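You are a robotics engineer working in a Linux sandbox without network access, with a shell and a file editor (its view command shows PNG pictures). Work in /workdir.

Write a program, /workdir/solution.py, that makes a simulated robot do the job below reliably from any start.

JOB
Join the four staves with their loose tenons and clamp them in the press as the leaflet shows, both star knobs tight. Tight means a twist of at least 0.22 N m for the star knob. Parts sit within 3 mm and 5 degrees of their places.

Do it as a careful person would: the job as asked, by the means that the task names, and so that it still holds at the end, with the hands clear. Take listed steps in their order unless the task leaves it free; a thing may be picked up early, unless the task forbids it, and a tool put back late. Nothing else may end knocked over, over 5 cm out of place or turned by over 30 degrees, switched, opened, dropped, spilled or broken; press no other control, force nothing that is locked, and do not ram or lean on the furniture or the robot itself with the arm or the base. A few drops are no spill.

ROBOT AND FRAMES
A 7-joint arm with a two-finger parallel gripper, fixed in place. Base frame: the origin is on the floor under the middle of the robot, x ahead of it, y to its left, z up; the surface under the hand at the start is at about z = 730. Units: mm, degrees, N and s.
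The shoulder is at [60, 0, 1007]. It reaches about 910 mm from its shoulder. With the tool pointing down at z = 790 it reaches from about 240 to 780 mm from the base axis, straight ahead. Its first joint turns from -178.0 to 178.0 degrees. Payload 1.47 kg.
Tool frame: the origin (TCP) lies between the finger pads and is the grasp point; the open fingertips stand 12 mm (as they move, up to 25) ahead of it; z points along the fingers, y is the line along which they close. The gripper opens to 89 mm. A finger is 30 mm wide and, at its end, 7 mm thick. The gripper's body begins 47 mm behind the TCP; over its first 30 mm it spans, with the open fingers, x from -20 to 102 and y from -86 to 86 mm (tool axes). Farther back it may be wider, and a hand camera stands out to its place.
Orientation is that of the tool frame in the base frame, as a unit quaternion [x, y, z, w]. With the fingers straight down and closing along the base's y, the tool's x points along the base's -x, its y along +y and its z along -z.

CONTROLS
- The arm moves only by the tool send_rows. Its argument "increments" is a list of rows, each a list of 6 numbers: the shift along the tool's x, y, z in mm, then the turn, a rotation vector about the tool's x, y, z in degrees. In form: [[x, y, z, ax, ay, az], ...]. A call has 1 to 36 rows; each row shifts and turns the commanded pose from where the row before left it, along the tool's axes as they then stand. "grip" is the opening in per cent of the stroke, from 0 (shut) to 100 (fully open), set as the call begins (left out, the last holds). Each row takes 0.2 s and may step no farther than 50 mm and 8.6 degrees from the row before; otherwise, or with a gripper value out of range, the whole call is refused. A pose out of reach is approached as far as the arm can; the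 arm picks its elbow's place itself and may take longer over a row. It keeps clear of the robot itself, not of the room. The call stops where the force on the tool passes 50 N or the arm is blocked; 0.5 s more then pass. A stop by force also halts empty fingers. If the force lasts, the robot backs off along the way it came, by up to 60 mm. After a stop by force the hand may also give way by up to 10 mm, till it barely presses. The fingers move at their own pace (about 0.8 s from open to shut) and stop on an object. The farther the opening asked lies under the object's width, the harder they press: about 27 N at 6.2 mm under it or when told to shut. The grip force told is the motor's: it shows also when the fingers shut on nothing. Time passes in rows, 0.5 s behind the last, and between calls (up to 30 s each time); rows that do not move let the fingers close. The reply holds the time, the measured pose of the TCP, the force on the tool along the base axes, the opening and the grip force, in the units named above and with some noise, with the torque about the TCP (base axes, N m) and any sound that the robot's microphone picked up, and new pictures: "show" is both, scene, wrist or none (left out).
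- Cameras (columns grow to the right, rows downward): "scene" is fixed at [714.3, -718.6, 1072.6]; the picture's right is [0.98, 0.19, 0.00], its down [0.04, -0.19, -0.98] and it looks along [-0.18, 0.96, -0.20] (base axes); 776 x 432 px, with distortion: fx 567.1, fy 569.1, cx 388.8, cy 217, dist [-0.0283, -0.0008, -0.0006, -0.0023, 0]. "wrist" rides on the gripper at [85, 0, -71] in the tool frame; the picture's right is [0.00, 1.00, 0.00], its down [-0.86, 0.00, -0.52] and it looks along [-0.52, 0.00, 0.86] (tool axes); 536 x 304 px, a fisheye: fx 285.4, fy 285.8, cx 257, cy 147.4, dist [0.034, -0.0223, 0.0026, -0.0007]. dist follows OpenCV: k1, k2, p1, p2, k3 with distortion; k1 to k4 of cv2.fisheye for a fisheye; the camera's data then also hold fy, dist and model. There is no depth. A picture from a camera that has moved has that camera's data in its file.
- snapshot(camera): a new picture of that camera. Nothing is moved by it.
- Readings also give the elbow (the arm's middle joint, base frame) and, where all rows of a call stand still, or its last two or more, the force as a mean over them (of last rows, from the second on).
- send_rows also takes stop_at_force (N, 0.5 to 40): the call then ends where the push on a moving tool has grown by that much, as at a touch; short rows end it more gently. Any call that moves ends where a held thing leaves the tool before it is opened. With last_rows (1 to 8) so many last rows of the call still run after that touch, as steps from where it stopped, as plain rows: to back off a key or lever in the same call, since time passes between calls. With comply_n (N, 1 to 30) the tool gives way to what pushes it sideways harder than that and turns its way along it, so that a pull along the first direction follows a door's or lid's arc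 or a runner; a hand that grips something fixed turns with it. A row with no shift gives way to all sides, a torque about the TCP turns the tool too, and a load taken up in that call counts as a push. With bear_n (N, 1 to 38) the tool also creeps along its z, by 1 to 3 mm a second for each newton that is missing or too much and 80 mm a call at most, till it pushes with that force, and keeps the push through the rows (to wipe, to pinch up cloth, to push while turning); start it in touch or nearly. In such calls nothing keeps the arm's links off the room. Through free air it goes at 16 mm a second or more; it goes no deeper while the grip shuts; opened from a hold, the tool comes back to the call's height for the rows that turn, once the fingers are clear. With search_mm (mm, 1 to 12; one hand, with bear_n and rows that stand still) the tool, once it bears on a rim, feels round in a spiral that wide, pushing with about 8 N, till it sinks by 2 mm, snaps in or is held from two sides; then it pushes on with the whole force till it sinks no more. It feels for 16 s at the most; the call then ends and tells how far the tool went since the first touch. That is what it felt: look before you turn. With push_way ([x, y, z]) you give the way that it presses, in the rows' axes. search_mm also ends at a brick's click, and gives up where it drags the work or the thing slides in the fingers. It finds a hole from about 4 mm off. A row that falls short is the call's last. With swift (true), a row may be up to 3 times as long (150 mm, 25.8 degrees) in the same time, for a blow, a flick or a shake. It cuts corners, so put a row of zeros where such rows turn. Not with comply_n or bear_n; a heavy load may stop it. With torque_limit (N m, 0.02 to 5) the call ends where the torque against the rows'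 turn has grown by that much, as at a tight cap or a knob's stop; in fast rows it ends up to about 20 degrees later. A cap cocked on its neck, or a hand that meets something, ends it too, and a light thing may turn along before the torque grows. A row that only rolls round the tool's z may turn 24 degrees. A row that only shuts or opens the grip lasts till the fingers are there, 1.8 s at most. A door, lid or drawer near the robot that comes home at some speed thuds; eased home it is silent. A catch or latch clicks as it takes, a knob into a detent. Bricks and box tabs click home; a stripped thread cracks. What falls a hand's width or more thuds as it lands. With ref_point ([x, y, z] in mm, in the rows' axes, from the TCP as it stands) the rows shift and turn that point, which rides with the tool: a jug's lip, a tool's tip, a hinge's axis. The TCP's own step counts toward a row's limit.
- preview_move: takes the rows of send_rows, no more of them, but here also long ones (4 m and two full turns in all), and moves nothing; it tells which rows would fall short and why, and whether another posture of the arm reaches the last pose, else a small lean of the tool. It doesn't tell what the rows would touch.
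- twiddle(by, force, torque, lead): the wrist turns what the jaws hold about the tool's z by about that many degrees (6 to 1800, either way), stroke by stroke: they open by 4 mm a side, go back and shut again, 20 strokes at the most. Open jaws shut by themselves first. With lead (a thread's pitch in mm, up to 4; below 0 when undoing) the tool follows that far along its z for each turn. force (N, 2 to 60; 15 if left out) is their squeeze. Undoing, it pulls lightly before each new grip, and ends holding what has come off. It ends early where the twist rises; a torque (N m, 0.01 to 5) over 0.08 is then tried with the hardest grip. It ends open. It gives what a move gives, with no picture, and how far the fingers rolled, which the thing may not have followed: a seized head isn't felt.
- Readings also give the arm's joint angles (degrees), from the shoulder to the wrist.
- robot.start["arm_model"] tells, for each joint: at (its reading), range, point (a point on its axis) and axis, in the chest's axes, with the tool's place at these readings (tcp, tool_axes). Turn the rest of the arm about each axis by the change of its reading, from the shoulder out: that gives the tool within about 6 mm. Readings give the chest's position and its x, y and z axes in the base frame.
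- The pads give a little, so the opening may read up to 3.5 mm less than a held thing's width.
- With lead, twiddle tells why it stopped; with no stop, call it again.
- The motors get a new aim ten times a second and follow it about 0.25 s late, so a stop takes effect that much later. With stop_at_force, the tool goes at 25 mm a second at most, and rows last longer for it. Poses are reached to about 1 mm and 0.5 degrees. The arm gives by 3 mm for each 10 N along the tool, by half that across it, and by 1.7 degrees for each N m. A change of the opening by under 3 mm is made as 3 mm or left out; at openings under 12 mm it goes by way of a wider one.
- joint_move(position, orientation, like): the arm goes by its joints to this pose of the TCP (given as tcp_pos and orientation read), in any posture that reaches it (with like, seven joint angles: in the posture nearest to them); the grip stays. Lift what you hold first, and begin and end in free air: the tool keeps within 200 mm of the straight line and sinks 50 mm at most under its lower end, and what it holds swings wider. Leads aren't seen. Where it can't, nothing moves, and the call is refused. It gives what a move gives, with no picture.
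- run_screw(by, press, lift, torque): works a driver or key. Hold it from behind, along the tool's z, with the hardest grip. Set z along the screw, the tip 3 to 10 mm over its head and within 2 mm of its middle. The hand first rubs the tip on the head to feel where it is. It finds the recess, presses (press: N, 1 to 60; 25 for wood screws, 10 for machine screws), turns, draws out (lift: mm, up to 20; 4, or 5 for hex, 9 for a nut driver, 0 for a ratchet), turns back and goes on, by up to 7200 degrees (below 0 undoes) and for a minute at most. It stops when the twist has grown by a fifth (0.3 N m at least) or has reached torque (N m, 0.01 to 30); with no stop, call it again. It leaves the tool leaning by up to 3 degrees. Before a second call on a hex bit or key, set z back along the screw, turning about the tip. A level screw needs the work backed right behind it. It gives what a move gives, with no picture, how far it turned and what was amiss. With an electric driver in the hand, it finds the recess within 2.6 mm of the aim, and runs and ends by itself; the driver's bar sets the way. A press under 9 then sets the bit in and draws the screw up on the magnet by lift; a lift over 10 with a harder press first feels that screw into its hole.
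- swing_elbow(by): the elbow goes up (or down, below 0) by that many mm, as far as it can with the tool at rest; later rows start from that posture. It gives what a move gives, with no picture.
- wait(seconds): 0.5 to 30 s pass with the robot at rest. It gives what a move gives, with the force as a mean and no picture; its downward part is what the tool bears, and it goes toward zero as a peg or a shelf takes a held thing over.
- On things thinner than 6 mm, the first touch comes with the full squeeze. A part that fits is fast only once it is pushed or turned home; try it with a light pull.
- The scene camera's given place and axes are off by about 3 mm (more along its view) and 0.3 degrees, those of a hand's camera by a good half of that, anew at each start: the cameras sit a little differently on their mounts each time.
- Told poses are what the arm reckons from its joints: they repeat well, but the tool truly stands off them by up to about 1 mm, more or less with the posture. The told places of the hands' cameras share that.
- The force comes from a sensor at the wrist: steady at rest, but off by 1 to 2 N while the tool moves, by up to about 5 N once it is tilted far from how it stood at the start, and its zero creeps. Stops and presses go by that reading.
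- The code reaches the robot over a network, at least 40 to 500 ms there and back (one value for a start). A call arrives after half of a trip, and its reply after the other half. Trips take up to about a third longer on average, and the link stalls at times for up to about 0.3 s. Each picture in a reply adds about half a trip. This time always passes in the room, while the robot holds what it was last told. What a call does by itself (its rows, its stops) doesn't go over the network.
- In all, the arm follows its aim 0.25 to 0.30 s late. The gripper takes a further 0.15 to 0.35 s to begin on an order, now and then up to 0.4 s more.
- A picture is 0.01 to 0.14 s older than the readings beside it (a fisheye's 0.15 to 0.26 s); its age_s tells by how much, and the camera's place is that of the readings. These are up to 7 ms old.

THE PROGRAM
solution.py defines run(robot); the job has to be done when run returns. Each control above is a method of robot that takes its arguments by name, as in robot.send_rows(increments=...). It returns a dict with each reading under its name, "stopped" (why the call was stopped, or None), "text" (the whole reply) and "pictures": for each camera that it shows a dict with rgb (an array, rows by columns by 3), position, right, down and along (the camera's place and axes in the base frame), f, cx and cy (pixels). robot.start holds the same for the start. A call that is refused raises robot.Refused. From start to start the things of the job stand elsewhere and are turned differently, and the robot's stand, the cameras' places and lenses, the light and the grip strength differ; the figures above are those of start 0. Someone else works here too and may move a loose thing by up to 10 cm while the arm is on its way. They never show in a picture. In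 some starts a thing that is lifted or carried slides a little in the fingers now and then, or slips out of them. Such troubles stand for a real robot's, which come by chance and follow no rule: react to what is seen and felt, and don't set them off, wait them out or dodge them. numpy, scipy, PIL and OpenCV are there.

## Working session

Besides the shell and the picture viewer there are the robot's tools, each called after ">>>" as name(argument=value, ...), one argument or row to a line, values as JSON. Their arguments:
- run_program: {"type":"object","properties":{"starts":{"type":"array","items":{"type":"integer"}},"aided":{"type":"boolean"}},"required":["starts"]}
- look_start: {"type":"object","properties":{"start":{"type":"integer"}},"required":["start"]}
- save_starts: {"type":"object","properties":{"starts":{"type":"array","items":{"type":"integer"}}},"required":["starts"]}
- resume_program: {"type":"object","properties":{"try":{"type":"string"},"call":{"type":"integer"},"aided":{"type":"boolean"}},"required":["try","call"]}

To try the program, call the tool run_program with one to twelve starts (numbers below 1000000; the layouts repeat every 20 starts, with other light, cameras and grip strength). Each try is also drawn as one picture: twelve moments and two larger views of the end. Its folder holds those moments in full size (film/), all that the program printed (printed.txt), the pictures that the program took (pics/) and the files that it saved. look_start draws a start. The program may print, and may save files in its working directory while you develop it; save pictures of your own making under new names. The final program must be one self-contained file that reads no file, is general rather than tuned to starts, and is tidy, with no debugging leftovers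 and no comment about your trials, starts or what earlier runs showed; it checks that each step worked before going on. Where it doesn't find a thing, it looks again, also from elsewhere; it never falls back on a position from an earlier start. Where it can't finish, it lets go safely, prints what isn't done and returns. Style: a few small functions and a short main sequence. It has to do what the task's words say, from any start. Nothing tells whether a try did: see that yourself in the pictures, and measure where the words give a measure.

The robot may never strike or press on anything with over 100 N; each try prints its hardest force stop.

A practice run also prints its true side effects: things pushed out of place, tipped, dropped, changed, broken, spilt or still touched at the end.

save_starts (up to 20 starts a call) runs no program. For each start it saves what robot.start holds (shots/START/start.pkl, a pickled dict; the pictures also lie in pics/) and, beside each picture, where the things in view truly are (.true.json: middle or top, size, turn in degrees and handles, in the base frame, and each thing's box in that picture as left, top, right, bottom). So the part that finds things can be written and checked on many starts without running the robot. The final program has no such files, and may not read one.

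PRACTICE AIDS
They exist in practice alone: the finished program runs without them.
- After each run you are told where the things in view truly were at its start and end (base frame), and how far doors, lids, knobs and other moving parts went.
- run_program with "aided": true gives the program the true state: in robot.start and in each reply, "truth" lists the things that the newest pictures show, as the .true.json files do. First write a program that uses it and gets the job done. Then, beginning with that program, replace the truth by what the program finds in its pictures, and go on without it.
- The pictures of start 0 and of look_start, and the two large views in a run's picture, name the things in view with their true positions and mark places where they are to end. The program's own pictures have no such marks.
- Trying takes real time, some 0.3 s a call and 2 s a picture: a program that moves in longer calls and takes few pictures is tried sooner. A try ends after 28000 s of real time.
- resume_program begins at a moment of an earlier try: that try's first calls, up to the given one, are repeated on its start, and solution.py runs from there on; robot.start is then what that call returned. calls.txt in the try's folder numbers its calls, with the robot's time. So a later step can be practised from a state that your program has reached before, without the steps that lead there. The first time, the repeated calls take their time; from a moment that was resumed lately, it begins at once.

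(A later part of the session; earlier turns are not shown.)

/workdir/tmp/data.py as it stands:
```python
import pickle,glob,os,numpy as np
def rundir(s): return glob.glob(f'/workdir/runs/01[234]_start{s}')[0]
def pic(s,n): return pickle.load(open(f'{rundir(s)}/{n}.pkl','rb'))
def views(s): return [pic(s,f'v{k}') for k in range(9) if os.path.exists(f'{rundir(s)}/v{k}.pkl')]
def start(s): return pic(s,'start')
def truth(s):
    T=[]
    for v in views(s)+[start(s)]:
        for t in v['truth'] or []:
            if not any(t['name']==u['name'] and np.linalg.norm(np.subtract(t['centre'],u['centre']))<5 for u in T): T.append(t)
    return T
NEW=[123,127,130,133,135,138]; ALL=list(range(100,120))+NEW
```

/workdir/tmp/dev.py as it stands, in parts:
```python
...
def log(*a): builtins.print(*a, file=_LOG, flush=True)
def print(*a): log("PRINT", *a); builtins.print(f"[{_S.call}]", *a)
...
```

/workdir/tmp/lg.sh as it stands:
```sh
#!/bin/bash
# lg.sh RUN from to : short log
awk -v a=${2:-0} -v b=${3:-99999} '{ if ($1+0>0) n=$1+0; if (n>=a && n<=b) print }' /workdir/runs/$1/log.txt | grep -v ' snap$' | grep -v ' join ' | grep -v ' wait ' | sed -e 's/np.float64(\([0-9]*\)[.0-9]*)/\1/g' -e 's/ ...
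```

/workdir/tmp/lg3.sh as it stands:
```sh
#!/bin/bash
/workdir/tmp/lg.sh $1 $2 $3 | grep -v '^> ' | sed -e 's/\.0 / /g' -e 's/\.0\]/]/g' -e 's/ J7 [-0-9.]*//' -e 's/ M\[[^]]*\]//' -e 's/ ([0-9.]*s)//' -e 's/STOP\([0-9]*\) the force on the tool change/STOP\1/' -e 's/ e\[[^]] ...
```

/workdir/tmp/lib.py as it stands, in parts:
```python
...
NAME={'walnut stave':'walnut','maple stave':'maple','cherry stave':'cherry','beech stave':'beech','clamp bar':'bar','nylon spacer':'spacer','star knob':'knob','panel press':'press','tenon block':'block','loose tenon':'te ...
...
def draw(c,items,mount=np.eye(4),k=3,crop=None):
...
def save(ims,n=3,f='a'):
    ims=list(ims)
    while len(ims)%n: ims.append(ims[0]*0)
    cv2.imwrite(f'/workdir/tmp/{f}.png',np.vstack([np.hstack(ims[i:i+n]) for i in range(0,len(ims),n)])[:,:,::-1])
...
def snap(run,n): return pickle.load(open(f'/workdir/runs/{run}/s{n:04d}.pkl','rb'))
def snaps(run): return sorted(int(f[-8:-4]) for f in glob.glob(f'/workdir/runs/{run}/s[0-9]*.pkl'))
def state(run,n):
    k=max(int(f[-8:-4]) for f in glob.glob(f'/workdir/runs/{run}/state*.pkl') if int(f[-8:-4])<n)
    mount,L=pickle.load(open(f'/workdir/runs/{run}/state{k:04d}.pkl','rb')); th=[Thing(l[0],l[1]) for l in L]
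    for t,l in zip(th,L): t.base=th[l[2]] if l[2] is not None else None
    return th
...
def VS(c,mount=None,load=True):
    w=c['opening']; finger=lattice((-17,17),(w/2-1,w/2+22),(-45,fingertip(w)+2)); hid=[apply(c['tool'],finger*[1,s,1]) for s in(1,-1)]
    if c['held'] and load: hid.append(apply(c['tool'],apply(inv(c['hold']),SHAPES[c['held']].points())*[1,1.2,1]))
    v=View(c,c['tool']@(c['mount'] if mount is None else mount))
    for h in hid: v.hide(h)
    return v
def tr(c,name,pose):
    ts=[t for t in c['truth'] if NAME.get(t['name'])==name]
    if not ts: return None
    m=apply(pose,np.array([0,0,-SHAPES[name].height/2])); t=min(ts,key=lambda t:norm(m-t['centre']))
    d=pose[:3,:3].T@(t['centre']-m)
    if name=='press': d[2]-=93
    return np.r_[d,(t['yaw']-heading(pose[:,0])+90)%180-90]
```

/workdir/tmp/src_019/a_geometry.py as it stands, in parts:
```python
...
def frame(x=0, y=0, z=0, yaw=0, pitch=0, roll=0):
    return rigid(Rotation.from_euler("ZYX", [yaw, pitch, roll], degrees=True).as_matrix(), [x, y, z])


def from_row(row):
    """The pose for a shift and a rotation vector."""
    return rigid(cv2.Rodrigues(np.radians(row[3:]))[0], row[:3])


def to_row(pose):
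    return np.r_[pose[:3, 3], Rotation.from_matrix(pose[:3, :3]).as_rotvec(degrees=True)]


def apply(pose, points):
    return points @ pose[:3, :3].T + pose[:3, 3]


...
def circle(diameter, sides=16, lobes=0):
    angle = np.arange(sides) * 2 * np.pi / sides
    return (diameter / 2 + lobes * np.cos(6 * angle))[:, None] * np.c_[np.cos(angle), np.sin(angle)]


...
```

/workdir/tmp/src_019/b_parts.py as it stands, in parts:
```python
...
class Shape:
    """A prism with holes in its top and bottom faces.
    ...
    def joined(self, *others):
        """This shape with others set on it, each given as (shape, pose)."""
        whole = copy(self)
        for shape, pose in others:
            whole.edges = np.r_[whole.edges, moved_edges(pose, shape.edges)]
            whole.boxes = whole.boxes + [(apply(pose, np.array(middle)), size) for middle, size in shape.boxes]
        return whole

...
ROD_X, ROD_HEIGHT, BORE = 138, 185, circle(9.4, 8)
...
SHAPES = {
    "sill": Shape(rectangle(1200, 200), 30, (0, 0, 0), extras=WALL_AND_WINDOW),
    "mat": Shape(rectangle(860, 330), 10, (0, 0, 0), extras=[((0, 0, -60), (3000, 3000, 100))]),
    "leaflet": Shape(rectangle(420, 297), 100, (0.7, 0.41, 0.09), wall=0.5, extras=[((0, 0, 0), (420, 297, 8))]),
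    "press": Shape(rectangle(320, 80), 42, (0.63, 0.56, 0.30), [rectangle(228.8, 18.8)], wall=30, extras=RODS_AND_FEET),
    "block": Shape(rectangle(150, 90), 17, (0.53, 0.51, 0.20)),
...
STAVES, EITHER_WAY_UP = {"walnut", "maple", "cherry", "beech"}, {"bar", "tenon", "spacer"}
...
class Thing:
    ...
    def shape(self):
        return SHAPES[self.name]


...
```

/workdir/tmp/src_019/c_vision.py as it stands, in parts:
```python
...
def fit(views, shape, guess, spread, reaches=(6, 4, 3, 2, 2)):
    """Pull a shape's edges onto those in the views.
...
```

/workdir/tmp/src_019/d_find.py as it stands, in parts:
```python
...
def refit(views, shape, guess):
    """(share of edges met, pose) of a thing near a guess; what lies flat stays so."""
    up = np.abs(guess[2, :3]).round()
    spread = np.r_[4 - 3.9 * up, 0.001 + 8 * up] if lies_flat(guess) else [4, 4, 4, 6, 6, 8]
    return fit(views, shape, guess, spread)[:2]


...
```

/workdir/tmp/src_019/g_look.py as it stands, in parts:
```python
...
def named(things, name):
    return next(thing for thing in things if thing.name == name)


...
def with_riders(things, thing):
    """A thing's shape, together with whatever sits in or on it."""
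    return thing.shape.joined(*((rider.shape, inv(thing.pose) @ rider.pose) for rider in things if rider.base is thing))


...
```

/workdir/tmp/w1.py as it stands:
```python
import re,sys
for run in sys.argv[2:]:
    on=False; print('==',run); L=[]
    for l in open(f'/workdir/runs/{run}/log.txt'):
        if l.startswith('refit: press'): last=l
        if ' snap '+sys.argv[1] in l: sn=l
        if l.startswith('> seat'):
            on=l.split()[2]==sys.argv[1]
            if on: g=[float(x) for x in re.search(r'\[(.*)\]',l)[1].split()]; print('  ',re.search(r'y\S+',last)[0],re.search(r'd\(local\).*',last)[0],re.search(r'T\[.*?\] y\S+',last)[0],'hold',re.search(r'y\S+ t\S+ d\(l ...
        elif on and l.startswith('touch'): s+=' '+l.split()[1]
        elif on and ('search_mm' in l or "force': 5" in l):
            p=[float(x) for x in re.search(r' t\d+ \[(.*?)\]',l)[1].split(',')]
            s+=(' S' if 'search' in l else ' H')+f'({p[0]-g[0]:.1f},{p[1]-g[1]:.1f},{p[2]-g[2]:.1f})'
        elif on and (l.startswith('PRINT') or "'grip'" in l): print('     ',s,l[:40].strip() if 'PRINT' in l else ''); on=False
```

```bash
cd /workdir/tmp; cat > w2.py <<'E'
from lib import *
import re
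for run in sorted(glob.glob(f'/workdir/runs/{sys.argv[1]}_start*')):
    out='';on=False
    for l in open(run+'/log.txt'):
        if l.startswith('refit: press'): last=l
        if l.startswith('> seat'):
            on=l.split()[2]; g=np.array([float(x) for x in re.search(r'\[(.*)\]',l)[1].split()]); n=0
            yaw=float(re.search(r' y(\S+)',last)[1]); d=[float(x) for x in re.search(r'd\(local\)\[(.*?)\]',last)[1].split()] if 'd(local)' in last else [9,9]
        elif on and l.startswith('touch'): n+=1
        elif on and "'grip'" in l:
            p=np.array([float(x) for x in re.search(r' t\d+ \[(.*?)\]',l)[1].split(',')]); e=frame(yaw=yaw)[:3,:3].T@(p-g)
            if on!='tenon': out+=f' {on[:2]}{n-1}[{e[0]:.1f},{e[1]:.1f}|{d[0]:.1f},{d[1]:.1f}]'
            on=False
        elif l.startswith('PRINT'): on=False
    print(run[-3:],out)
E
python w2.py 019; cd ..;  python tmp/w1.py maple 019_start303; python tmp/w1.py tenon 019_start311 | grep -v hold; python tmp/w1.py bar 019_start3{00,03,05,07,10,15,18,19} | grep -v ==
```

```text
300  wa7[-0.6,1.1|2.1,2.1] ma1[-1.1,-1.6|1.7,1.3] ch1[0.1,-1.3|2.0,2.3] be1[0.0,0.3|2.4,3.3] ba14[-0.3,1.6|1.8,2.2] sp1[-0.4,0.2|0.6,0.5] sp1[0.2,0.1|3.2,2.0] kn7[-0.4,2.4|1.5,1.8] kn5[-0.8,0.9|2.7,2.0]
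303  wa7[0.5,-0.4|-0.1,0.7] ma1[-1.4,-0.7|-0.6,0.6] ch1[1.2,-1.0|0.7,1.4] be1[0.7,-1.4|-0.3,1.3] ba4[-0.1,0.8|-0.8,1.0] sp4[0.2,0.8|-0.5,1.2] sp1[-0.5,0.6|-1.3,1.1] kn1[-0.4,0.4|-0.5,0.4] kn6[-0.0,0.9|0.0,1.8]
305  wa7[1.5,-1.4|1.2,-0.7] ma3[0.7,-2.1|0.9,-1.1] ch1[0.7,-1.4|1.9,-0.2] be2[0.4,-1.1|2.1,0.2] ba7[2.0,0.5|2.5,0.4] sp1[0.6,0.1|1.2,-0.3]
306  wa7[-0.6,-0.6|-0.6,-0.3] ma1[-0.4,-0.6|-0.6,0.1] ch1[-0.7,-0.8|1.4,1.3] be1[0.5,0.4|0.1,0.1] ba1[-0.0,1.0|0.3,-0.2]
307  wa1[-0.7,0.2|-0.4,0.2] ma1[-0.0,-0.4|0.2,0.1] ch6[-0.9,-0.2|-0.1,1.4] be1[0.1,-1.2|1.6,0.3] ba3[0.1,-0.3|1.2,0.1] sp1[-0.4,0.6|1.7,0.1] sp3[0.4,-0.5|1.4,0.9]
310  wa7[0.7,0.6|0.3,0.4] ma1[-1.4,-0.6|0.7,0.0] ch1[1.1,-0.7|0.5,0.4] be1[0.8,-1.2|-0.2,1.1] ba6[0.5,1.2|-0.5,1.2]
311  wa7[4.2,-1.3|-0.3,-0.4] ma3[-1.5,-1.0|-2.5,-0.4] ch1[-0.3,-1.1|0.9,-0.6] be1[-1.1,-1.0|1.7,-0.2] ba1[0.4,0.5|1.5,0.2] sp1[1.0,-0.5|0.2,-0.3] sp2[-0.9,-0.4|0.8,0.5] kn1[-0.3,0.0|-0.3,-1.3] kn1[-0.4,0.2|-0.2,0.8]
312 
313  wa7[1.5,-0.3|1.7,0.5] ma1[1.4,-1.1|0.9,0.8] ch1[-0.7,-0.1|0.9,1.2] be1[0.7,-0.8|2.3,0.9]
315  wa6[-0.1,0.1|-0.5,0.1] ma3[-0.2,-1.6|0.3,0.4] ch1[-0.9,-1.0|0.6,0.1] be2[-0.6,-0.9|0.2,0.8] ba5[0.2,0.4|1.1,1.3] sp4[0.8,1.0|1.2,1.2] sp1[-0.3,0.6|0.3,1.6] kn1[-0.5,0.4|0.5,0.8] kn1[-0.2,0.5|1.1,2.2]
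318  wa7[0.1,-1.2|-0.8,1.4] ma1[0.6,0.1|-0.2,0.9] ch1[-1.1,-1.3|-0.9,1.2] be1[-0.2,-0.9|-1.2,1.5] ba6[0.3,1.3|-0.9,2.5] sp1[-0.5,-0.6|-0.8,1.5] sp8[-1.8,1.7|-0.5,-1.0] kn1[-0.2,0.2|-1.0,1.1] kn3[-0.6,-0.4|-0.4,2.8]
319  wa1[0.3,-0.8|-0.2,0.4] ma1[0.1,0.6|-0.4,0.9] ch1[-0.1,-1.3|0.4,0.5] be1[0.1,0.0|0.5,1.3] ba7[1.6,0.3|1.1,1.2]
== 019_start303
   y-90.0 d(local)[-0.9  0.4 92.5] (0.0s) T[505.0, 190.0, 854.0] y-90.0 hold y90.0 t0 d(local)[29.9  0.1  0.4]
       29.9 30.1 30.4 30.6 30.3 30.2 30.8 30.6 31.2 30.3 30.7 30.6 30.4 30.7 30.6 30.9 30.7 30.6 32.2 30.8 31.0 31.0 30.9 31.1 30.7 30.9 30.8 31.2 31.0 31.0 31.2 30.6 31.5 PRINT the maple found no way in
   y-90.1 d(local)[-0.6  0.6 92.5] (0.0s) T[505.0, 190.0, 854.0] y-90.0 hold y-90.0 t0 d(local)[-0.9  0.  -0. ]
       14.1 7.3 H(-0.6,1.0,0.0) 
== 019_start311
       17.4 10.3 H(0.7,-0.2,3.2) 
       25.2 25.2 18.7 H(-0.9,0.1,11.1) 
       18.9 18.5 12.2 H(-0.7,-0.4,5.2) H(-0.8,-0.5,5.1) H(-0.5,-0.5,5.0) 
       23.5 23.5 23.5 23.6 23.4 23.5 23.4 23.5 23.7 S(2.0,-0.1,23.4) S(1.0,5.4,14.7) H(2.5,5.5,14.6) H(1.7,5.8,14.5) H(1.8,5.4,14.5) PRINT the tenon did not go all the way i
       14.5 7.2 H(0.1,0.4,-0.9) 
       15.1 7.7 H(0.1,0.5,-0.4) 
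       14.9 7.5 H(-0.9,0.3,-0.8) 
   y-44.3 d(local)[ 1.8  2.2 91.5] (0.0s) T[506.0, 279.0, 854.0] y-45.0 hold y-45.0 t0 d(local)[-0.1  0.5 -0.2]
       46.3 45.5 46.4 45.5 45.4 43.5 45.7 44.7 46.1 47.1 46.3 46.3 45.8 44.9 39.7 H(0.9,1.4,-0.2) 
   y-90.2 d(local)[-0.8  1.  92.5] (0.0s) T[505.0, 190.0, 854.0] y-90.0 hold y-90.0 t0 d(local)[-0.1  0.3  0.2]
       46.4 46.5 45.1 46.2 39.6 H(0.8,0.1,-0.2) 
   y-89.4 d(local)[ 2.5  0.4 93.1] (0.0s) T[455.0, 40.0, 854.0] y-90.0 hold y90.0 t0 d(local)[-0.5 -0.3  0.6]
       47.0 46.7 46.8 46.9 46.7 47.0 46.8 40.9 H(0.6,-2.1,0.0) 
   y-89.4 d(local)[ 1.2  0.1 92.6] (0.0s) T[455.0, 140.0, 854.0] y-90.0 hold y90.0 t0 d(local)[0.3 0.1 0. ]
       46.8 45.2 46.5 39.7 H(-0.2,0.0,-0.2) 
   y-90.0 d(local)[-0.5  1.2 92.5] (0.0s) T[505.0, -160.0, 854.0] y-90.0 hold y-90.0 t0 d(local)[ 0.3  0.6 -0.7]
       46.7 43.1 45.7 46.9 42.0 46.5 38.9 H(1.2,-0.5,-0.1) 
   y-44.8 d(local)[ 1.1  1.3 92.1] (0.0s) T[470.0, 385.0, 854.0] y-45.0 hold y-45.0 t0 d(local)[ 0.2  0.1 -0.1]
       46.9 44.4 46.8 46.3 46.4 39.8 H(0.4,0.1,0.0) 
   y-45.2 d(local)[-0.9  2.5 92.6] (0.0s) T[470.0, 315.0, 854.0] y-45.0 hold y-45.0 t0 d(local)[-0.8  0.9  0.7]
       46.5 46.3 46.5 46.3 45.4 42.9 39.5 H(1.3,0.9,-0.1) 
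   y-45.2 d(local)[ 1.1  1.2 93.3] (0.0s) T[541.0, 315.0, 854.0] y-45.0 hold y-45.0 t0 d(local)[0.6 0.1 0.6]
       46.6 45.3 46.7 45.9 44.7 46.5 45.9 39.0 H(1.3,-0.8,-0.3) 
```

```bash
cd /workdir/tmp; cat > w3.py <<'E'
from lib import *
import re,collections
D=collections.defaultdict(list)
for run in sorted(glob.glob(f'/workdir/runs/{sys.argv[1]}_start*')):
    on=False
    for l in open(run+'/log.txt'):
        if l.startswith('refit: press'): last=l
        if l.startswith('> seat'):
            on=l.split()[2]; g=np.array([float(x) for x in re.search(r'\[(.*)\]',l)[1].split()]); seq=[]
            yaw=float(re.search(r' y(\S+)',last)[1]); Rz=frame(yaw=yaw)[:3,:3].T
        elif on and re.match(r' +\d+ send',l):
            p=np.array([float(x) for x in re.search(r' t\d+ \[(.*?)\]',l)[1].split(',')]); seq.append((Rz@(p-g))[:2])
            if "'grip'" in l:
                if len(seq)==6: D[on if on not in STAVES else 'stave'].append(np.array(seq[:5]))
                on=False
        elif l.startswith('PRINT'): on=False
for k,v in D.items():
    v=np.array(v); 
    for s in (1,-1):
        w=v[np.sign(v[:,1,1])==s]
        if len(w): print(k,s,len(w),'mean',w.mean(0).ravel(),'sd',w.std(0).ravel())
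E
python w3.py 019; sed -n '/^> seat cherry/,/grip/p' ../runs/019_start305/log.txt | cut -c1-170
```

```text
tenon 1 34 mean [ 0.01  5.99 -0.04  6.31  0.02 -0.23  0.07 -0.21  0.1  -0.32] sd [0.55 0.48 0.52 0.46 0.42 0.4  0.37 0.26 0.59 0.48]
tenon -1 27 mean [-0.18 -5.81 -0.19 -5.59  0.11 -0.31  0.03 -0.17  0.12 -0.23] sd [0.7  0.51 0.71 0.51 0.37 0.35 0.31 0.29 0.46 0.48]
stave 1 24 mean [-0.04  5.93 -0.02  6.45 -0.07 -0.38  0.02 -0.37  0.01 -0.41] sd [0.44 0.41 0.38 0.5  0.41 0.38 0.43 0.37 0.7  0.49]
stave -1 5 mean [-0.2  -6.34 -0.08 -6.15 -0.37 -0.34 -0.07 -0.55 -0.13 -0.22] sd [0.39 0.55 0.58 0.53 0.53 0.32 0.53 0.37 0.59 0.32]
spacer 1 6 mean [-0.32  4.26 -0.02  4.4   0.03 -0.15 -0.09  0.13 -0.16  0.24] sd [3.31 2.25 3.47 2.18 0.32 0.46 0.25 0.25 0.4  0.29]
spacer -1 2 mean [-4.73 -3.29 -4.12 -3.11 -0.02  0.06  0.42  0.02  0.31  0.2 ] sd [1.63 3.31 1.82 2.69 0.12 0.36 0.48 0.62 0.59 0.8 ]
bar 1 2 mean [ 0.45  5.6   0.5   5.8  -0.3  -0.05  0.3   0.1   0.2   0.8 ] sd [0.27 0.3  0.22 0.2  0.6  0.05 0.2  0.3  0.2  0.2 ]
> seat cherry tool goal [455.2  42.2 884.9] @call 326
  327 send16  t610 [461.0, 42.3, 911.8] e[-0.2  0.1 -0.1] F[0.1, -0.1, -0.1] M[0.01, 0.02, 0.0] op18.0 J3 -0.6 J7 -83.8 
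  328 send16 {'stop_at_force': 2.5} t613 [462.0, 42.1, 899.2] e[ 0.8 -0.1  9.3] F[0.1, 0.2, 1.1] M[0.01, 0.07, 0.0] op18.0 J3 -0.6 J7 -83.9 stopped in row 11: the force o
touch: 14.3 off [-0.2  0.8  0.2] (0.0s)
  329 send6  t615 [454.3, 41.6, 904.2] e[-0.9 -0.6  0. ] F[0.3, 0.1, -0.3] M[0.0, 0.05, 0.0] op18.0 J3 -0.6 J7 -84.3 
  330 send10 {'stop_at_force': 2.5} t618 [454.2, 41.5, 892.5] e[-1.  -0.7  0.3] F[0.0, 0.1, -0.4] M[-0.01, 0.0, 0.02] op18.0 J3 -0.7 J7 -84.3 
touch: 7.6 off [-0.7 -1.  -0.3] (0.0s)
  331 send6 {'stop_at_force': 5} t619 [454.0, 41.5, 885.0] e[-0.2  0.   1.8] F[0.3, 0.3, 2.9] M[0.2, 0.12, 0.08] op18.0 J3 -0.7 J7 -84.3 
  332 send1 {'grip': 35.95505617977528} t621 [453.8, 41.5, 883.9] e[-0.4  0.   0.7] F[0.3, 0.2, 0.4] M[-0.02, 0.04, 0.0] op32.4 J3 -0.7 J7 -84.3  mean force: [0.31, 0.28,
```

```bash
cd /workdir/tmp; cat > k2.py <<'E'
from lib import *
for run in sorted(glob.glob(f'/workdir/runs/{sys.argv[1]}_start*')):
    run=run.split('/')[-1]; acc={}
    for n in snaps(run):
        T=snap(run,n)['truth'] or []; P=[t for t in T if t['name']=='panel press']
        if not P: continue
        P=P[0]; F=frame(*P['centre'][:2],0,P['yaw'])
        if F[:2,1]@F[:2,3]<0: F=F@frame(yaw=180)
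        for t in T:
            k=NAME.get(t['name'])
            if k in STAVES|{'bar'}:
                q=apply(inv(F),np.array(t['centre'],float))
                if norm(q[:2])<8 and q[2]<935 and abs(q[2]-{'walnut':791,'maple':829,'cherry':864,'beech':901,'bar':931}[k])<2: acc.setdefault(k,[]).append(q[:2])
    print(run[-3:],' '.join(f'{k[:3]} {v[0].round(1)}>{v[-1].round(1)}' for k,v in acc.items()))
E
python k2.py 019; python k2.py 016
```

```text
300 wal [-0.7 -0.7]>[-0.7 -0.7] map [-1.4 -1.4]>[-0.7 -0.7] che [-1.4 -1.4]>[-0.  -1.4] bee [-0.  -1.4]>[-0.  -1.4] bar [-1.4  0. ]>[-1.4  0. ]
303 wal [-1.  0.]>[0. 0.] map [-1. -1.]>[-1. -1.] che [-1. -2.]>[ 0. -1.] bee [ 1. -2.]>[ 1. -2.] bar [0. 0.]>[ 0. -1.]
305 wal [0. 0.]>[0. 0.] map [ 0. -1.]>[ 1. -1.] che [-2. -1.]>[ 2. -1.] bee [-2. -1.]>[ 2. -1.] bar [-1.  0.]>[0. 0.]
306 wal [-1.  0.]>[-1.  0.] map [-1. -1.]>[-1.  0.] che [-2. -1.]>[-1. -1.] bee [0. 0.]>[0. 0.] bar [-1.  1.]>[-1.  1.]
307 wal [-1.  0.]>[0. 0.] map [1. 0.]>[0. 0.] che [-1. -1.]>[-1.  0.] bee [-1.  0.]>[-1.  0.] bar [-1.  0.]>[-1.  0.]
310 wal [0. 0.]>[0. 0.] map [-1.  0.]>[ 0. -1.] che [ 1. -1.]>[ 1. -1.] bee [ 1. -2.]>[ 1. -2.] bar [1. 0.]>[1. 0.]
311 wal [0. 0.]>[0. 0.] map [0. 0.]>[-1. -1.] che [-2. -1.]>[-2. -1.] bee [-2. -1.]>[-2. -1.] bar [-1.  0.]>[-1. -1.]
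312 
313 wal [0. 0.]>[0. 0.] map [-0.7 -0.7]>[0. 0.] che [-1.4 -1.4]>[-0.7 -0.7] bee [-1.4 -1.4]>[-0.7 -0.7]
315 wal [-0.7  0.7]>[-0.7 -0.7] map [-1.4  0. ]>[-0.7 -0.7] che [-0.7 -0.7]>[-0.7 -0.7] bee [-0.7 -2.1]>[-0.7 -2.1] bar [-0.7 -0.7]>[-0.7 -0.7]
318 wal [-0.  0.]>[-0.7  0.7] map [ 0.7 -0.7]>[-0.  0.] che [-0.  -1.4]>[ 0.7 -0.7] bee [-0.  -1.4]>[-0.  -1.4] bar [ 0.7 -0.7]>[-0.  0.]
319 wal [ 0.7 -0.7]>[ 0.7 -0.7] map [0. 0.]>[ 0.  -1.4] che [-1.4 -1.4]>[-1.4 -1.4] bee [-1.4 -1.4]>[-1.4 -1.4] bar [ 0.7 -0.7]>[ 0.7 -0.7]
200 wal [-0.  0.]>[-0.  0.] map [-0.7  0.7]>[1.4 0. ] che [1.4 1.4]>[2.1 0.7] bee [3.5 2.1]>[2.8 1.4] bar [0.7 0.7]>[-0.7 -0.7]
201 wal [-1.  0.]>[0. 0.] map [-1.  0.]>[-1.  0.] che [-2.  0.]>[0. 0.] bee [0. 0.]>[ 1. -1.] bar [-1.  0.]>[0. 0.]
203 wal [0. 0.]>[0. 0.] map [-1. -1.]>[-1.  1.] che [0. 0.]>[-2.  2.] bee [-2.  3.]>[-2.  2.] bar [-1.  1.]>[-1.  1.]
205 wal [0. 0.]>[0. 0.] map [0. 1.]>[-1.  1.] che [1. 1.]>[-2.  2.] bee [-1.  2.]>[-1.  2.] bar [-1.  0.]>[-1.  0.]
207 wal [0. 0.]>[0. 0.] map [-1.  1.]>[0. 1.] che [0. 0.]>[1. 2.] bee [0. 2.]>[0. 2.] bar [1. 0.]>[1. 0.]
210 wal [0. 0.]>[-1.  0.] map [-1.  1.]>[-2.  0.] che [0. 0.]>[-2.  0.]
211 wal [0. 0.]>[0. 0.] map [-1.  0.]>[1. 1.] che [0. 0.]>[0. 2.] bee [0. 2.]>[0. 2.] bar [0. 0.]>[0. 0.]
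213 wal [0. 0.]>[1.4 0. ] map [-0.7 -0.7]>[1.4 0. ] che [ 0.7 -0.7]>[ 2.1 -0.7] bee [ 0.7 -0.7]>[ 2.1 -0.7] bar [ 0.7 -0.7]>[ 0.7 -0.7]
214 wal [-1.  0.]>[1. 0.] map [ 1. -1.]>[ 1. -1.] che [ 2. -1.]>[ 2. -1.] bee [2. 0.]>[ 2. -1.] bar [1. 0.]>[1. 0.]
215 wal [-0.7  0.7]>[0. 0.] map [0. 0.]>[ 0.8 -0.6] che [0. 0.]>[ 0.8 -0.6] bee [ 0.7 -0.7]>[ 2.2 -0.5] bar [ 0.7 -0.7]>[ 0.7 -0.7]
218 wal [-0.  0.]>[-0.7  0.7] map [-0.7 -0.7]>[-1.4  0. ] che [-0.7 -0.7]>[-0.7 -0.7] bee [-0.  -1.4]>[-0.7 -0.7] bar [ 0.7 -0.7]>[-0.7 -0.7]
219 wal [0. 0.]>[-0.7 -0.7] map [-0.7  0.7]>[-1.4  0. ] che [-2.1 -0.7]>[-2.8  0. ] bee [-3.5 -0.7]>[-3.5 -0.7]
```

```bash
cd /workdir/tmp; cat > v1.py <<'E'
from lib import *
import re,collections
from multiprocessing import Pool
def rodshape(d=8):
    return Shape(circle(d,12),ROD_HEIGHT,(0,0,0))
def variants(things):
    press=named(things,'press'); full=with_riders(things,press)
    bare=copy(full); bare.edges=press.shape.edges
    rods=[(rodshape(),frame(x,0,ROD_HEIGHT)) for x in(-ROD_X,ROD_X)]
    return dict(full=full,bare=bare,barerod=bare.joined(*rods),fullrod=full.joined(*rods))
def cases(run):
    out=[];step=None
    for l in open(f'/workdir/runs/{run}/log.txt'):
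        if l.startswith('==== '): step=(re.search(r"part='(\w+)'",l) or [0,0])[1]; k=0
        m=re.match(r' +(\d+) snap (\w+)',l)
        if m: out.append((int(m[1]),step,k)); k+=1
    return out
def one(run):
    cv2.setNumThreads(1); res=[]
    for n,step,k in cases(run):
        c=snap(run,n); things=state(run,n); P=named(things,'press').pose; v=VS(c); r={}
        for name,sh in variants(things).items():
            met,p=refit([v],sh,P); d=tr(c,'press',p)
            if d is not None: r[name]=np.r_[d[[0,1,3]]*[np.sign(p[:2,1]@p[:2,3])]*1,met]; r[name][2]=d[3]
        if r: res.append((run,n,step,k%2 if step in('tenon','spacer','knob') else 0,r))
    return res
if __name__=='__main__':
    runs=[r.split('/')[-1] for r in sorted(glob.glob('/workdir/runs/019_start*'))]
    with Pool(2) as P: R=sum(P.map(one,runs),[])
    pickle.dump(R,open('v1.pkl','wb'))
    for step,k in (('walnut',0),('maple',0),('cherry',0),('beech',0),('bar',0),('tenon',0),('tenon',1),('spacer',0),('spacer',1),('knob',0),('knob',1)):
        rs=[r[4] for r in R if r[2:4]==(step,k)]; s=f'{step:7}{k} {len(rs):3}'
        for name in rs[0]:
            a=np.array([r[name] for r in rs]); s+=f' | {name} '+' '.join(f'{m:.1f}±{d:.1f}' for m,d in zip(a.mean(0)[:2],a.std(0)))+f' {a[:,2].std():.2f} m{a[:,3].mean():.2f}'
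        print(s)
E
python v1.py
```

```text
walnut 0  17 | full 0.0±0.9 0.6±0.7 0.21 m0.88 | bare 0.0±0.9 0.6±0.7 0.21 m0.88 | barerod 0.0±0.9 0.6±0.7 0.21 m0.76 | fullrod 0.0±0.9 0.6±0.7 0.21 m0.76
maple  0  12 | full -0.0±1.0 0.3±0.6 0.20 m0.67 | bare 0.3±0.7 0.3±0.6 0.20 m0.83 | barerod 0.2±0.7 0.3±0.6 0.21 m0.71 | fullrod 0.1±0.7 0.4±0.6 0.21 m0.64
cherry 0  11 | full 0.8±0.8 0.8±0.8 0.22 m0.66 | bare 0.5±0.9 0.7±0.9 0.20 m0.81 | barerod 0.3±0.8 0.7±0.9 0.22 m0.67 | fullrod 0.7±0.8 0.8±0.8 0.24 m0.63
beech  0  11 | full 0.8±1.2 1.0±0.9 0.30 m0.66 | bare 0.4±0.9 0.5±0.8 0.22 m0.78 | barerod 0.3±0.9 0.6±0.8 0.22 m0.65 | fullrod 0.8±1.1 1.0±0.9 0.29 m0.64
bar    0  11 | full 0.8±1.1 1.0±0.8 0.34 m0.69 | bare 0.6±0.7 0.7±0.7 0.20 m0.78 | barerod 0.5±0.7 0.7±0.7 0.24 m0.65 | fullrod 0.8±1.0 1.0±0.8 0.33 m0.65
tenon  0  67 | full 0.4±1.3 0.6±0.8 0.32 m0.71 | bare 0.2±1.0 0.4±0.6 0.21 m0.81 | barerod 0.2±0.8 0.4±0.6 0.23 m0.66 | fullrod 0.4±1.0 0.6±0.8 0.33 m0.66
tenon  1  67 | full 0.4±1.3 0.6±0.7 0.26 m0.70 | bare 0.4±1.2 0.3±0.5 0.18 m0.62 | barerod 0.3±1.0 0.3±0.5 0.18 m0.59 | fullrod 0.4±1.2 0.5±0.7 0.26 m0.68
spacer 0  14 | full 0.7±1.1 0.8±0.7 0.30 m0.65 | bare 0.3±0.7 0.4±0.6 0.21 m0.77 | barerod 0.2±0.7 0.4±0.6 0.23 m0.66 | fullrod 0.7±1.1 0.8±0.7 0.29 m0.64
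spacer 1  13 | full 0.4±0.9 0.6±0.8 0.35 m0.61 | bare 0.0±0.7 0.8±1.3 0.61 m0.78 | barerod 0.1±0.8 0.9±1.2 0.56 m0.65 | fullrod 0.3±0.9 0.6±0.8 0.36 m0.59
knob   0  10 | full 0.4±1.5 1.4±0.8 0.31 m0.64 | bare 0.2±1.0 1.0±0.8 0.19 m0.78 | barerod 0.1±1.1 1.0±0.8 0.18 m0.66 | fullrod 0.4±1.5 1.4±0.8 0.30 m0.63
knob   1  10 | full 0.2±0.8 1.2±1.1 0.42 m0.61 | bare -0.1±0.7 0.6±0.9 0.16 m0.75 | barerod -0.1±0.7 0.6±0.9 0.18 m0.69 | fullrod 0.2±0.8 1.2±1.1 0.41 m0.59
```

```bash
cd /workdir/tmp; cat > v2.py <<'E'
from v1 import *
def one(run):
    cv2.setNumThreads(1); res=[]
    for n,step,k in cases(run):
        c=snap(run,n); name=c['held']; v=VS(c,load=False); g=c['tool']@inv(c['hold'])
        if name!=step: continue
        met,p,_=fit([v],SHAPES[name],g,[3,1,4,0.5,3,1] if SHAPES[name].long else [2,.5,4,.5,.5,.5],(8,6,4,3,2,2))
        d0,d1=tr(c,name,g),tr(c,name,p)
        res.append((run,n,name,met,to_row(inv(g)@p),d0,d1))
    return res
if __name__=='__main__':
    runs=[r.split('/')[-1] for r in sorted(glob.glob('/workdir/runs/019_start*'))]
    with Pool(2) as P: R=sum(P.map(one,runs),[])
    for name in ('walnut','maple','cherry','beech','bar','tenon','spacer','knob'):
        rs=[r for r in R if r[2]==name and r[5] is not None]; ok=[r for r in rs if norm(r[5][:3])<3]
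        print(name,len(rs),'met',np.percentile([r[3] for r in ok],[0,50]),'move',np.mean([r[4] for r in ok],0),np.std([r[4] for r in ok],0),'before',np.std([r[5][:3] for r in ok],0),'after',np.std([r[6][:3] for r in ok],0))
        for r in rs:
            if norm(r[5][:3])>=3: print('    ',r[0][-3:],r[1],round(r[3],2),r[4],r[5][:3],r[6][:3])
    ims=[]
    for name in ('walnut','beech','bar','tenon','spacer','knob'):
        r=[r for r in R if r[2]==name][3]; c=snap(r[0],r[1]); ims.append(draw(c,[(SHAPES[name],c['tool']@inv(c['hold'])@from_row(r[4]))],c['mount'],k=1))
    save(ims)
E
python v2.py
```

```text
walnut 17 met [0.59 0.77] move [-0.11 -0.08  0.13 -0.    0.01  0.03] [0.42 0.13 0.93 0.   0.6  0.14] before [0.58 0.39 0.89] after [0.68 0.33 0.9 ]
maple 12 met [0.84 0.87] move [-0.19 -0.1   0.64  0.    0.    0.  ] [0.35 0.17 0.18 0.   0.16 0.11] before [0.44 0.41 0.56] after [0.52 0.51 0.56]
     303 183 0.21 [ 0.07 -0.24  0.56 -0.    0.01 -0.03] [29.93  0.07  0.37] [29.86  0.32 -0.19]
     315 172 0.15 [-0.3   0.65 -6.95  0.01 -1.15  0.28] [ -0.31  -0.19 -20.4 ] [ -0.62  -0.84 -13.44]
cherry 11 met [0.52 0.8 ] move [ 0.02 -0.1   0.33 -0.    0.07  0.04] [0.3  0.13 0.19 0.   0.13 0.11] before [0.4  0.42 0.46] after [0.34 0.39 0.53]
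beech 11 met [0.46 0.52] move [ 0.   -0.09  0.09 -0.   -0.09  0.03] [0.   0.14 0.24 0.   0.23 0.1 ] before [0.61 0.34 0.52] after [0.61 0.33 0.61]
     305 436 0.47 [ 0.   -0.2  -2.23 -0.   -0.92  0.23] [ 0.   -0.26 -3.15] [-0.32 -0.06 -0.91]
bar 11 met [0.38 0.45] move [ 0.   -0.06 -0.52 -0.    0.3  -0.02] [0.   0.15 0.43 0.   0.27 0.16] before [0.46 0.45 0.49] after [0.49 0.47 0.69]
tenon 134 met [0.12 0.39] move [ 0.12 -0.01  1.06 -0.   -0.01  0.  ] [0.44 0.04 0.38 0.02 0.02 0.  ] before [0.62 0.39 0.63] after [0.82 0.39 0.62]
spacer 27 met [0.44 0.74] move [-0.08  0.01  0.27  0.01 -0.01 -0.  ] [0.46 0.21 0.83 0.04 0.03 0.  ] before [0.61 0.54 0.84] after [0.91 0.49 0.84]
knob 20 met [0.44 0.54] move [ 0.94 -0.02 -1.11 -0.03  0.05  0.  ] [0.87 0.1  0.94 0.04 0.07 0.03] before [0.57 0.43 0.7 ] after [1.01 0.44 1.02]
     300 636 0.59 [ 0.64 -0.08 -3.19 -0.   -0.    0.02] [ 2.58  0.09 -2.92] [1.94 0.17 0.27]
```

View /workdir/tmp/a.png

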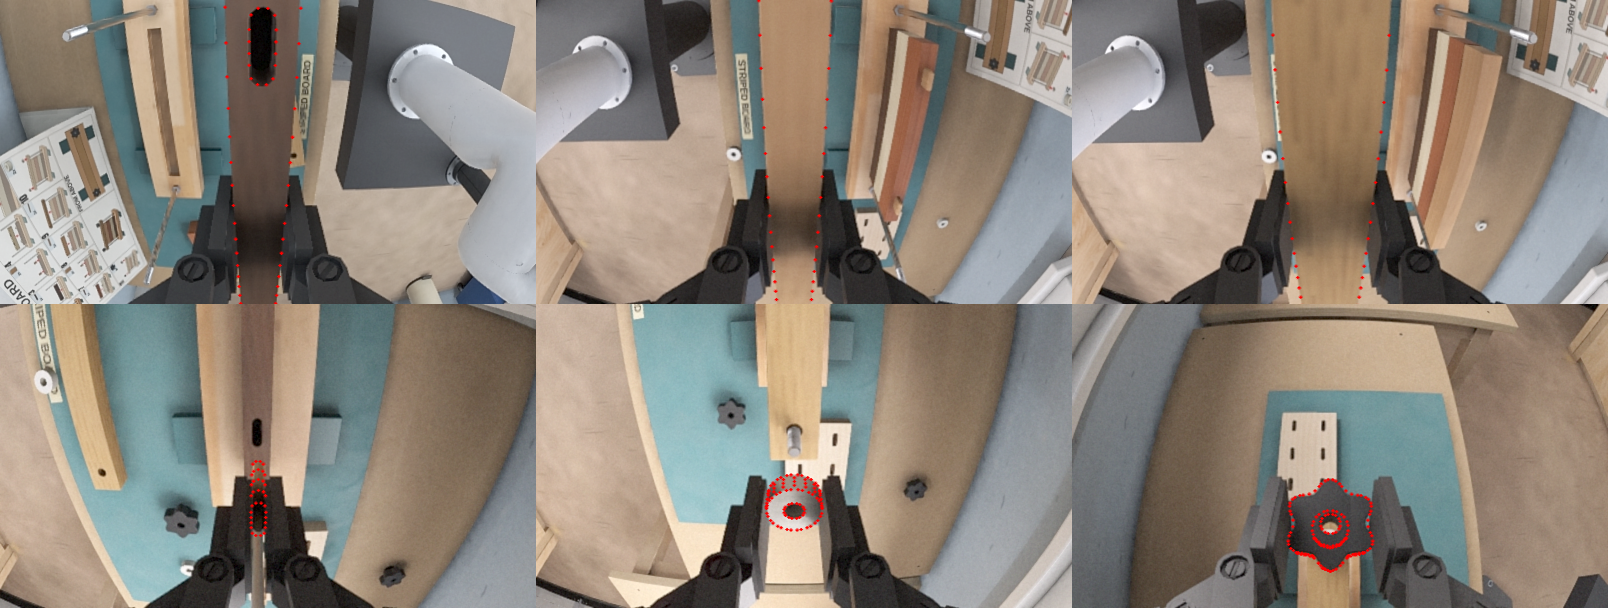

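```bash
cd /workdir; bash tmp/lg3.sh 019_start303 172 190 | head -24; bash tmp/lg3.sh 019_start303 250 264| head -16; echo; bash tmp/lg3.sh 019_start315 164 189 | head -34; echo;  bash tmp/lg3.sh 019_start311 242 258 | head -20;  bash tmp/lg3.sh 019_start311 272 290 | head -24
```

```text
 173 send8 g44 t297 [440 386.1 866.9] F[0.2 0.2 -0.2] op40 
refit: maple met 0.89 [479.9 386.4 774.5] y0.7 t0 moved [-0. -0.3 -0. 0. ] T[480 387 757] y1 t0 d[0.2 0.6 -0.5]
 176 send4 t299 [439.5 385.5 806.7] F[0.1 0.4 0] op40 
 177 send7 {stop_at_force: 8} t301 [439.9 385.9 776.7] F[0.2 0.4 0] op40 
 178 send1 g0 t302 [439.8 386 776.9] F[0.2 0.7 0.4] op18 
 179 send4 t304 [439.9 385.6 796.8] F[0.3 0.2 -1.1] op18 
 180 send12 t307 [440.3 386.4 1062.5] F[0.4 0.4 -0.7] op18 
 183 snap maple T[376 330 1042] y90 t0 d[29.9 0.1 0.4]
refit: press met 0.68 [504.6 189.1 782.5] y-90 t0 moved [0.6 -0.1 0. 0.2] T[505 190 854] y-90 t0 d[-0.9 0.4 92.5]
 185 send5 t316 [504.5 229.4 908.2] F[0.3 1.1 -1] op18 
 186 send16 t320 [500.2 229.8 878.5] F[-0.2 0.3 3.6] op18 
 187 send16 {stop_at_force: 2.5} t321 [500 229.9 878.8] F[0.2 0.2 1.1] op18 STOP3
touch: 29.9 off [-0.7 -1.4 -0.2]
 188 send5 t323 [496.7 228.8 883.7] F[0.4 1.3 -1.1] op18 
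 189 send21 {stop_at_force: 7} t325 [497.8 229.4 879] F[0.2 1.3 1] op18 STOP7
touch: 30.1 off [-0.2 0.8 -0. ]
 190 send7 t327 [504.5 228.6 883.5] F[-0.4 2 -0.9] op18 
 250 send5 t422 [504.7 227.1 884] F[0.5 2.8 -1.5] op18 
 251 send10 {stop_at_force: 2.5} t423 [504.7 226.8 880.4] F[0.6 1.4 0.3] op18 STOP5
touch: 31.5 off [-0. -0.1 0.3]
PRINT the maple found no way in
 252 send8 t426 [504.1 225.7 1062.3] F[0.6 0.2 -0.9] op18 
 254 send9 t431 [360.7 -154.6 835.8] F[0.7 0.3 -1.2] op18 
 255 send18 {stop_at_force: 5} t434 [361 -154.6 793.4] F[0.5 0.2 -1.2] op18 STOP13
 256 send1 g35 t436 [361.1 -154.7 793.5] F[0.7 0.2 -0.3] op32.4 
 257 send5 t437 [361.5 -155 878.5] F[0.6 0.3 -0.4] op32.4 
 258 send8 t439 [360.9 -156.3 1050.3] F[0.7 0.4 0] op32.4 
refit: maple met 0.16 [383.5 -190.5 774.5] y-59 t0 moved [1.8 1.5 0. 1.1] T[399 -217 757] y-59 t0 d[30.7 -0.4 -0.5]
find: maple met 0.82 [399.4 -216.9 774.5] y-59 t0 T[399 -217 757] y-59 t0 d[-0.1 -0.4 -0.5]
easiest_grasp: cost 0 face [0. 0. 1.] lean 0 at [-0. 0. 2.9] open 40

refit: maple met 0.86 [77.1 518.7 774.9] y109.3 t0 moved [0.5 -0.2 0. -0.1] T[76 519 757] y-71 t0 d[0.6 1. -0.9]
 165 send4 t285 [77.3 518.6 807.3] F[0.4 0 0] op40 
 166 send7 {stop_at_force: 8} t287 [77 518.7 777.5] F[0.4 0 0] op40 
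 167 send1 g0 t288 [77 518.6 777.4] F[0.3 -0.3 0.6] op18 
 168 send4 t290 [76.9 518.6 797.5] F[0.3 -0.4 0] op18 
 169 send12 t293 [76.9 518.3 1061.9] F[0.3 -0.1 -1.1] op18 
 172 snap maple T[427 244 1022] y-45 t0 d[-0.3 -0.2 -20.4]
refit: press met 0.67 [469.5 384.9 782.9] y-45.1 t0 moved [0.5 -0.6 -0. 0.1] T[470 385 854] y-45 t0 d[0.3 0.4 92.1]
 174 send5 t302 [469.2 384.9 909.3] F[0.4 -0.2 -0.6] op18 
 175 send16 t306 [473.9 389.6 883.5] F[-0.8 -1.3 8.8] op18 
 176 send16 {stop_at_force: 2.5} t307 [473.5 389.2 883] F[0.4 0 0.8] op18 STOP4
touch: 33.6 off [0.2 -0.1 0.1]
 177 send5 t309 [473.3 389.1 888.2] F[0.2 -0.3 -0.8] op18 
 178 send24 {stop_at_force: 7} t311 [474.2 389.8 882.9] F[0.3 0 1] op18 STOP9
touch: 33.5 off [0.2 0.8 0.1]
 179 send6 t313 [468.5 383.8 887.3] F[0.3 -0.1 -0.7] op18 
 180 send10 {stop_at_force: 2.5} t315 [468.5 384.7 883.8] F[0.4 -0.2 0.5] op18 STOP7
touch: 34.4 off [0.6 -0.8 0.1]
 181 send4 t316 [468 384.9 887.6] F[0.3 -0.2 -0.9] op18 
 182 send10 {stop_at_force: 2.5} t319 [468.3 384.8 875.8] F[0.8 -0.3 -0.8] op18 
touch: 26.4 off [-0.4 -0.9 0.1]
 183 send6 {stop_at_force: 5} t321 [468.3 385.3 869.6] F[1.8 0.6 2.7] op18 
 184 send2 {stop_at_force: 5} t322 [468.3 385.3 869.6] F[1.7 0.5 2.7] op18 
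 185 send2 {stop_at_force: 5} t323 [468.3 385.3 869.6] F[1.8 0.6 2.7] op18 
 186 send1 g35 t324 [468.1 384 867.3] F[0.3 -0.1 0] op32.4 
 187 send5 t326 [468.9 383.1 952.8] F[0.3 -0.2 0] op32.4 

refit: block met 0.65 [540.5 -355.4 757.2] y-89.7 t0 moved [-0.4 0.6 0. 0.2] T[540 -355 749] y-90 t0 d[-0.4 -0.5 0.3]
 243 send4 t520 [565.1 -355.3 817.7] F[-0.1 0.2 0.5] op27.9 
 244 send7 {stop_at_force: 8} t523 [565.2 -355.2 787.8] F[0 -0.1 0.6] op27.9 
 245 send1 g0 t525 [565.3 -355.3 788.1] F[0.3 -0.1 0.4] op6.1 
 246 send4 t526 [565.6 -355.3 807.8] F[-0.1 -0.1 0.3] op6.1 
 247 send12 t530 [565.1 -355.6 1068.2] F[0.2 -0.1 0.6] op6.1 
 250 snap tenon T[375 12 1041] y-90 t0 d[-0.8 -0.4 0.8]
refit: press met 0.49 [507.1 -60.5 782.2] y-88.7 t0 moved [2.3 1.6 0. 0.9] T[505 -60 854] y-90 t0 d[-0.6 -2.1 92.8]
 252 send5 t540 [508.1 -105.8 934.1] F[0 -0.1 0.5] op6.1 
 254 snap tenon T[508 -105 907] y-89 t1 d[-0.7 -0. 0.7]
refit: press met 0.45 [505.2 -57.9 782.2] y-89.9 t0 moved [-2.6 -1.9 0. -1.2] T[505 -60 854] y-90 t0 d[2.1 -0.2 92.8]
 255 send16 t547 [513.6 -105.9 900.4] F[0 0.1 0.3] op6.1 
 256 send16 {stop_at_force: 2.5} t549 [514.4 -106 897.6] F[-0.1 0 1.1] op6.1 STOP5
touch: 23.5 off [-0.5 0.3 0.1]
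 257 send4 t551 [514.1 -104.5 902.2] F[0.1 0.1 0.4] op6.1 
 258 send17 {stop_at_force: 7} t554 [514.5 -105 897.6] F[0.3 0.4 1.2] op6.1 STOP8
touch: 23.5 off [0.5 0.4 -0.2]
 272 send9 {stop_at_force: 2.5} t583 [508.6 -106.6 897.8] F[-0.4 0.1 1.1] op6.1 STOP6
touch: 23.7 off [0.2 0.5 -0. ]
 273 send3 {bear_n: 10 search_mm: 4} t601 [510.1 -105.7 897.5] F[-0.7 3.3 8.7] op6.1 
 274 send3 {bear_n: 10 search_mm: 4} t608 [509.1 -100.2 888.8] F[-0.1 -0.1 0.4] op6.1 STOP3 it sank and bears again or 
 275 send5 {stop_at_force: 5} t610 [510.6 -100.1 888.7] F[-0.2 0.1 0.7] op6.1 STOP4
 276 send5 {stop_at_force: 5} t612 [509.8 -99.8 888.6] F[-0.2 -0.1 0.9] op6.1 STOP4
 277 send5 {stop_at_force: 5} t614 [509.9 -100.2 888.6] F[-0.2 -0.2 0.8] op6.1 STOP4
PRINT the tenon did not go all the way in
 278 send8 t616 [509.7 -100.5 1067.7] F[-0.1 0.1 0.3] op6.1 
 280 send9 t624 [345.3 144.9 843.2] F[-0.3 0 0.3] op6.1 
 281 send18 {stop_at_force: 5} t628 [345.7 144.9 782.5] F[-0.5 0 1.2] op6.1 STOP18
 282 send1 g22 t630 [345.9 145 782.5] F[-0.1 -0.1 0.4] op19.9 
 283 send5 t632 [345.5 145.2 867.3] F[-0.2 0 0.3] op19.9 
 284 send8 t635 [345.9 145.3 1050.1] F[-0.1 -0.2 0.3] op19.9 
refit: block met 0.68 [539.9 -355.2 757.2] y-90 t0 moved [-0.2 -0.7 0. -0.3] T[540 -355 749] y-90 t0 d[-0.2 0.1 0.3]
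easiest_grasp: cost 0 face [0. 0. 1.] lean 0 at [-0. 0. 12.5] open 28
```

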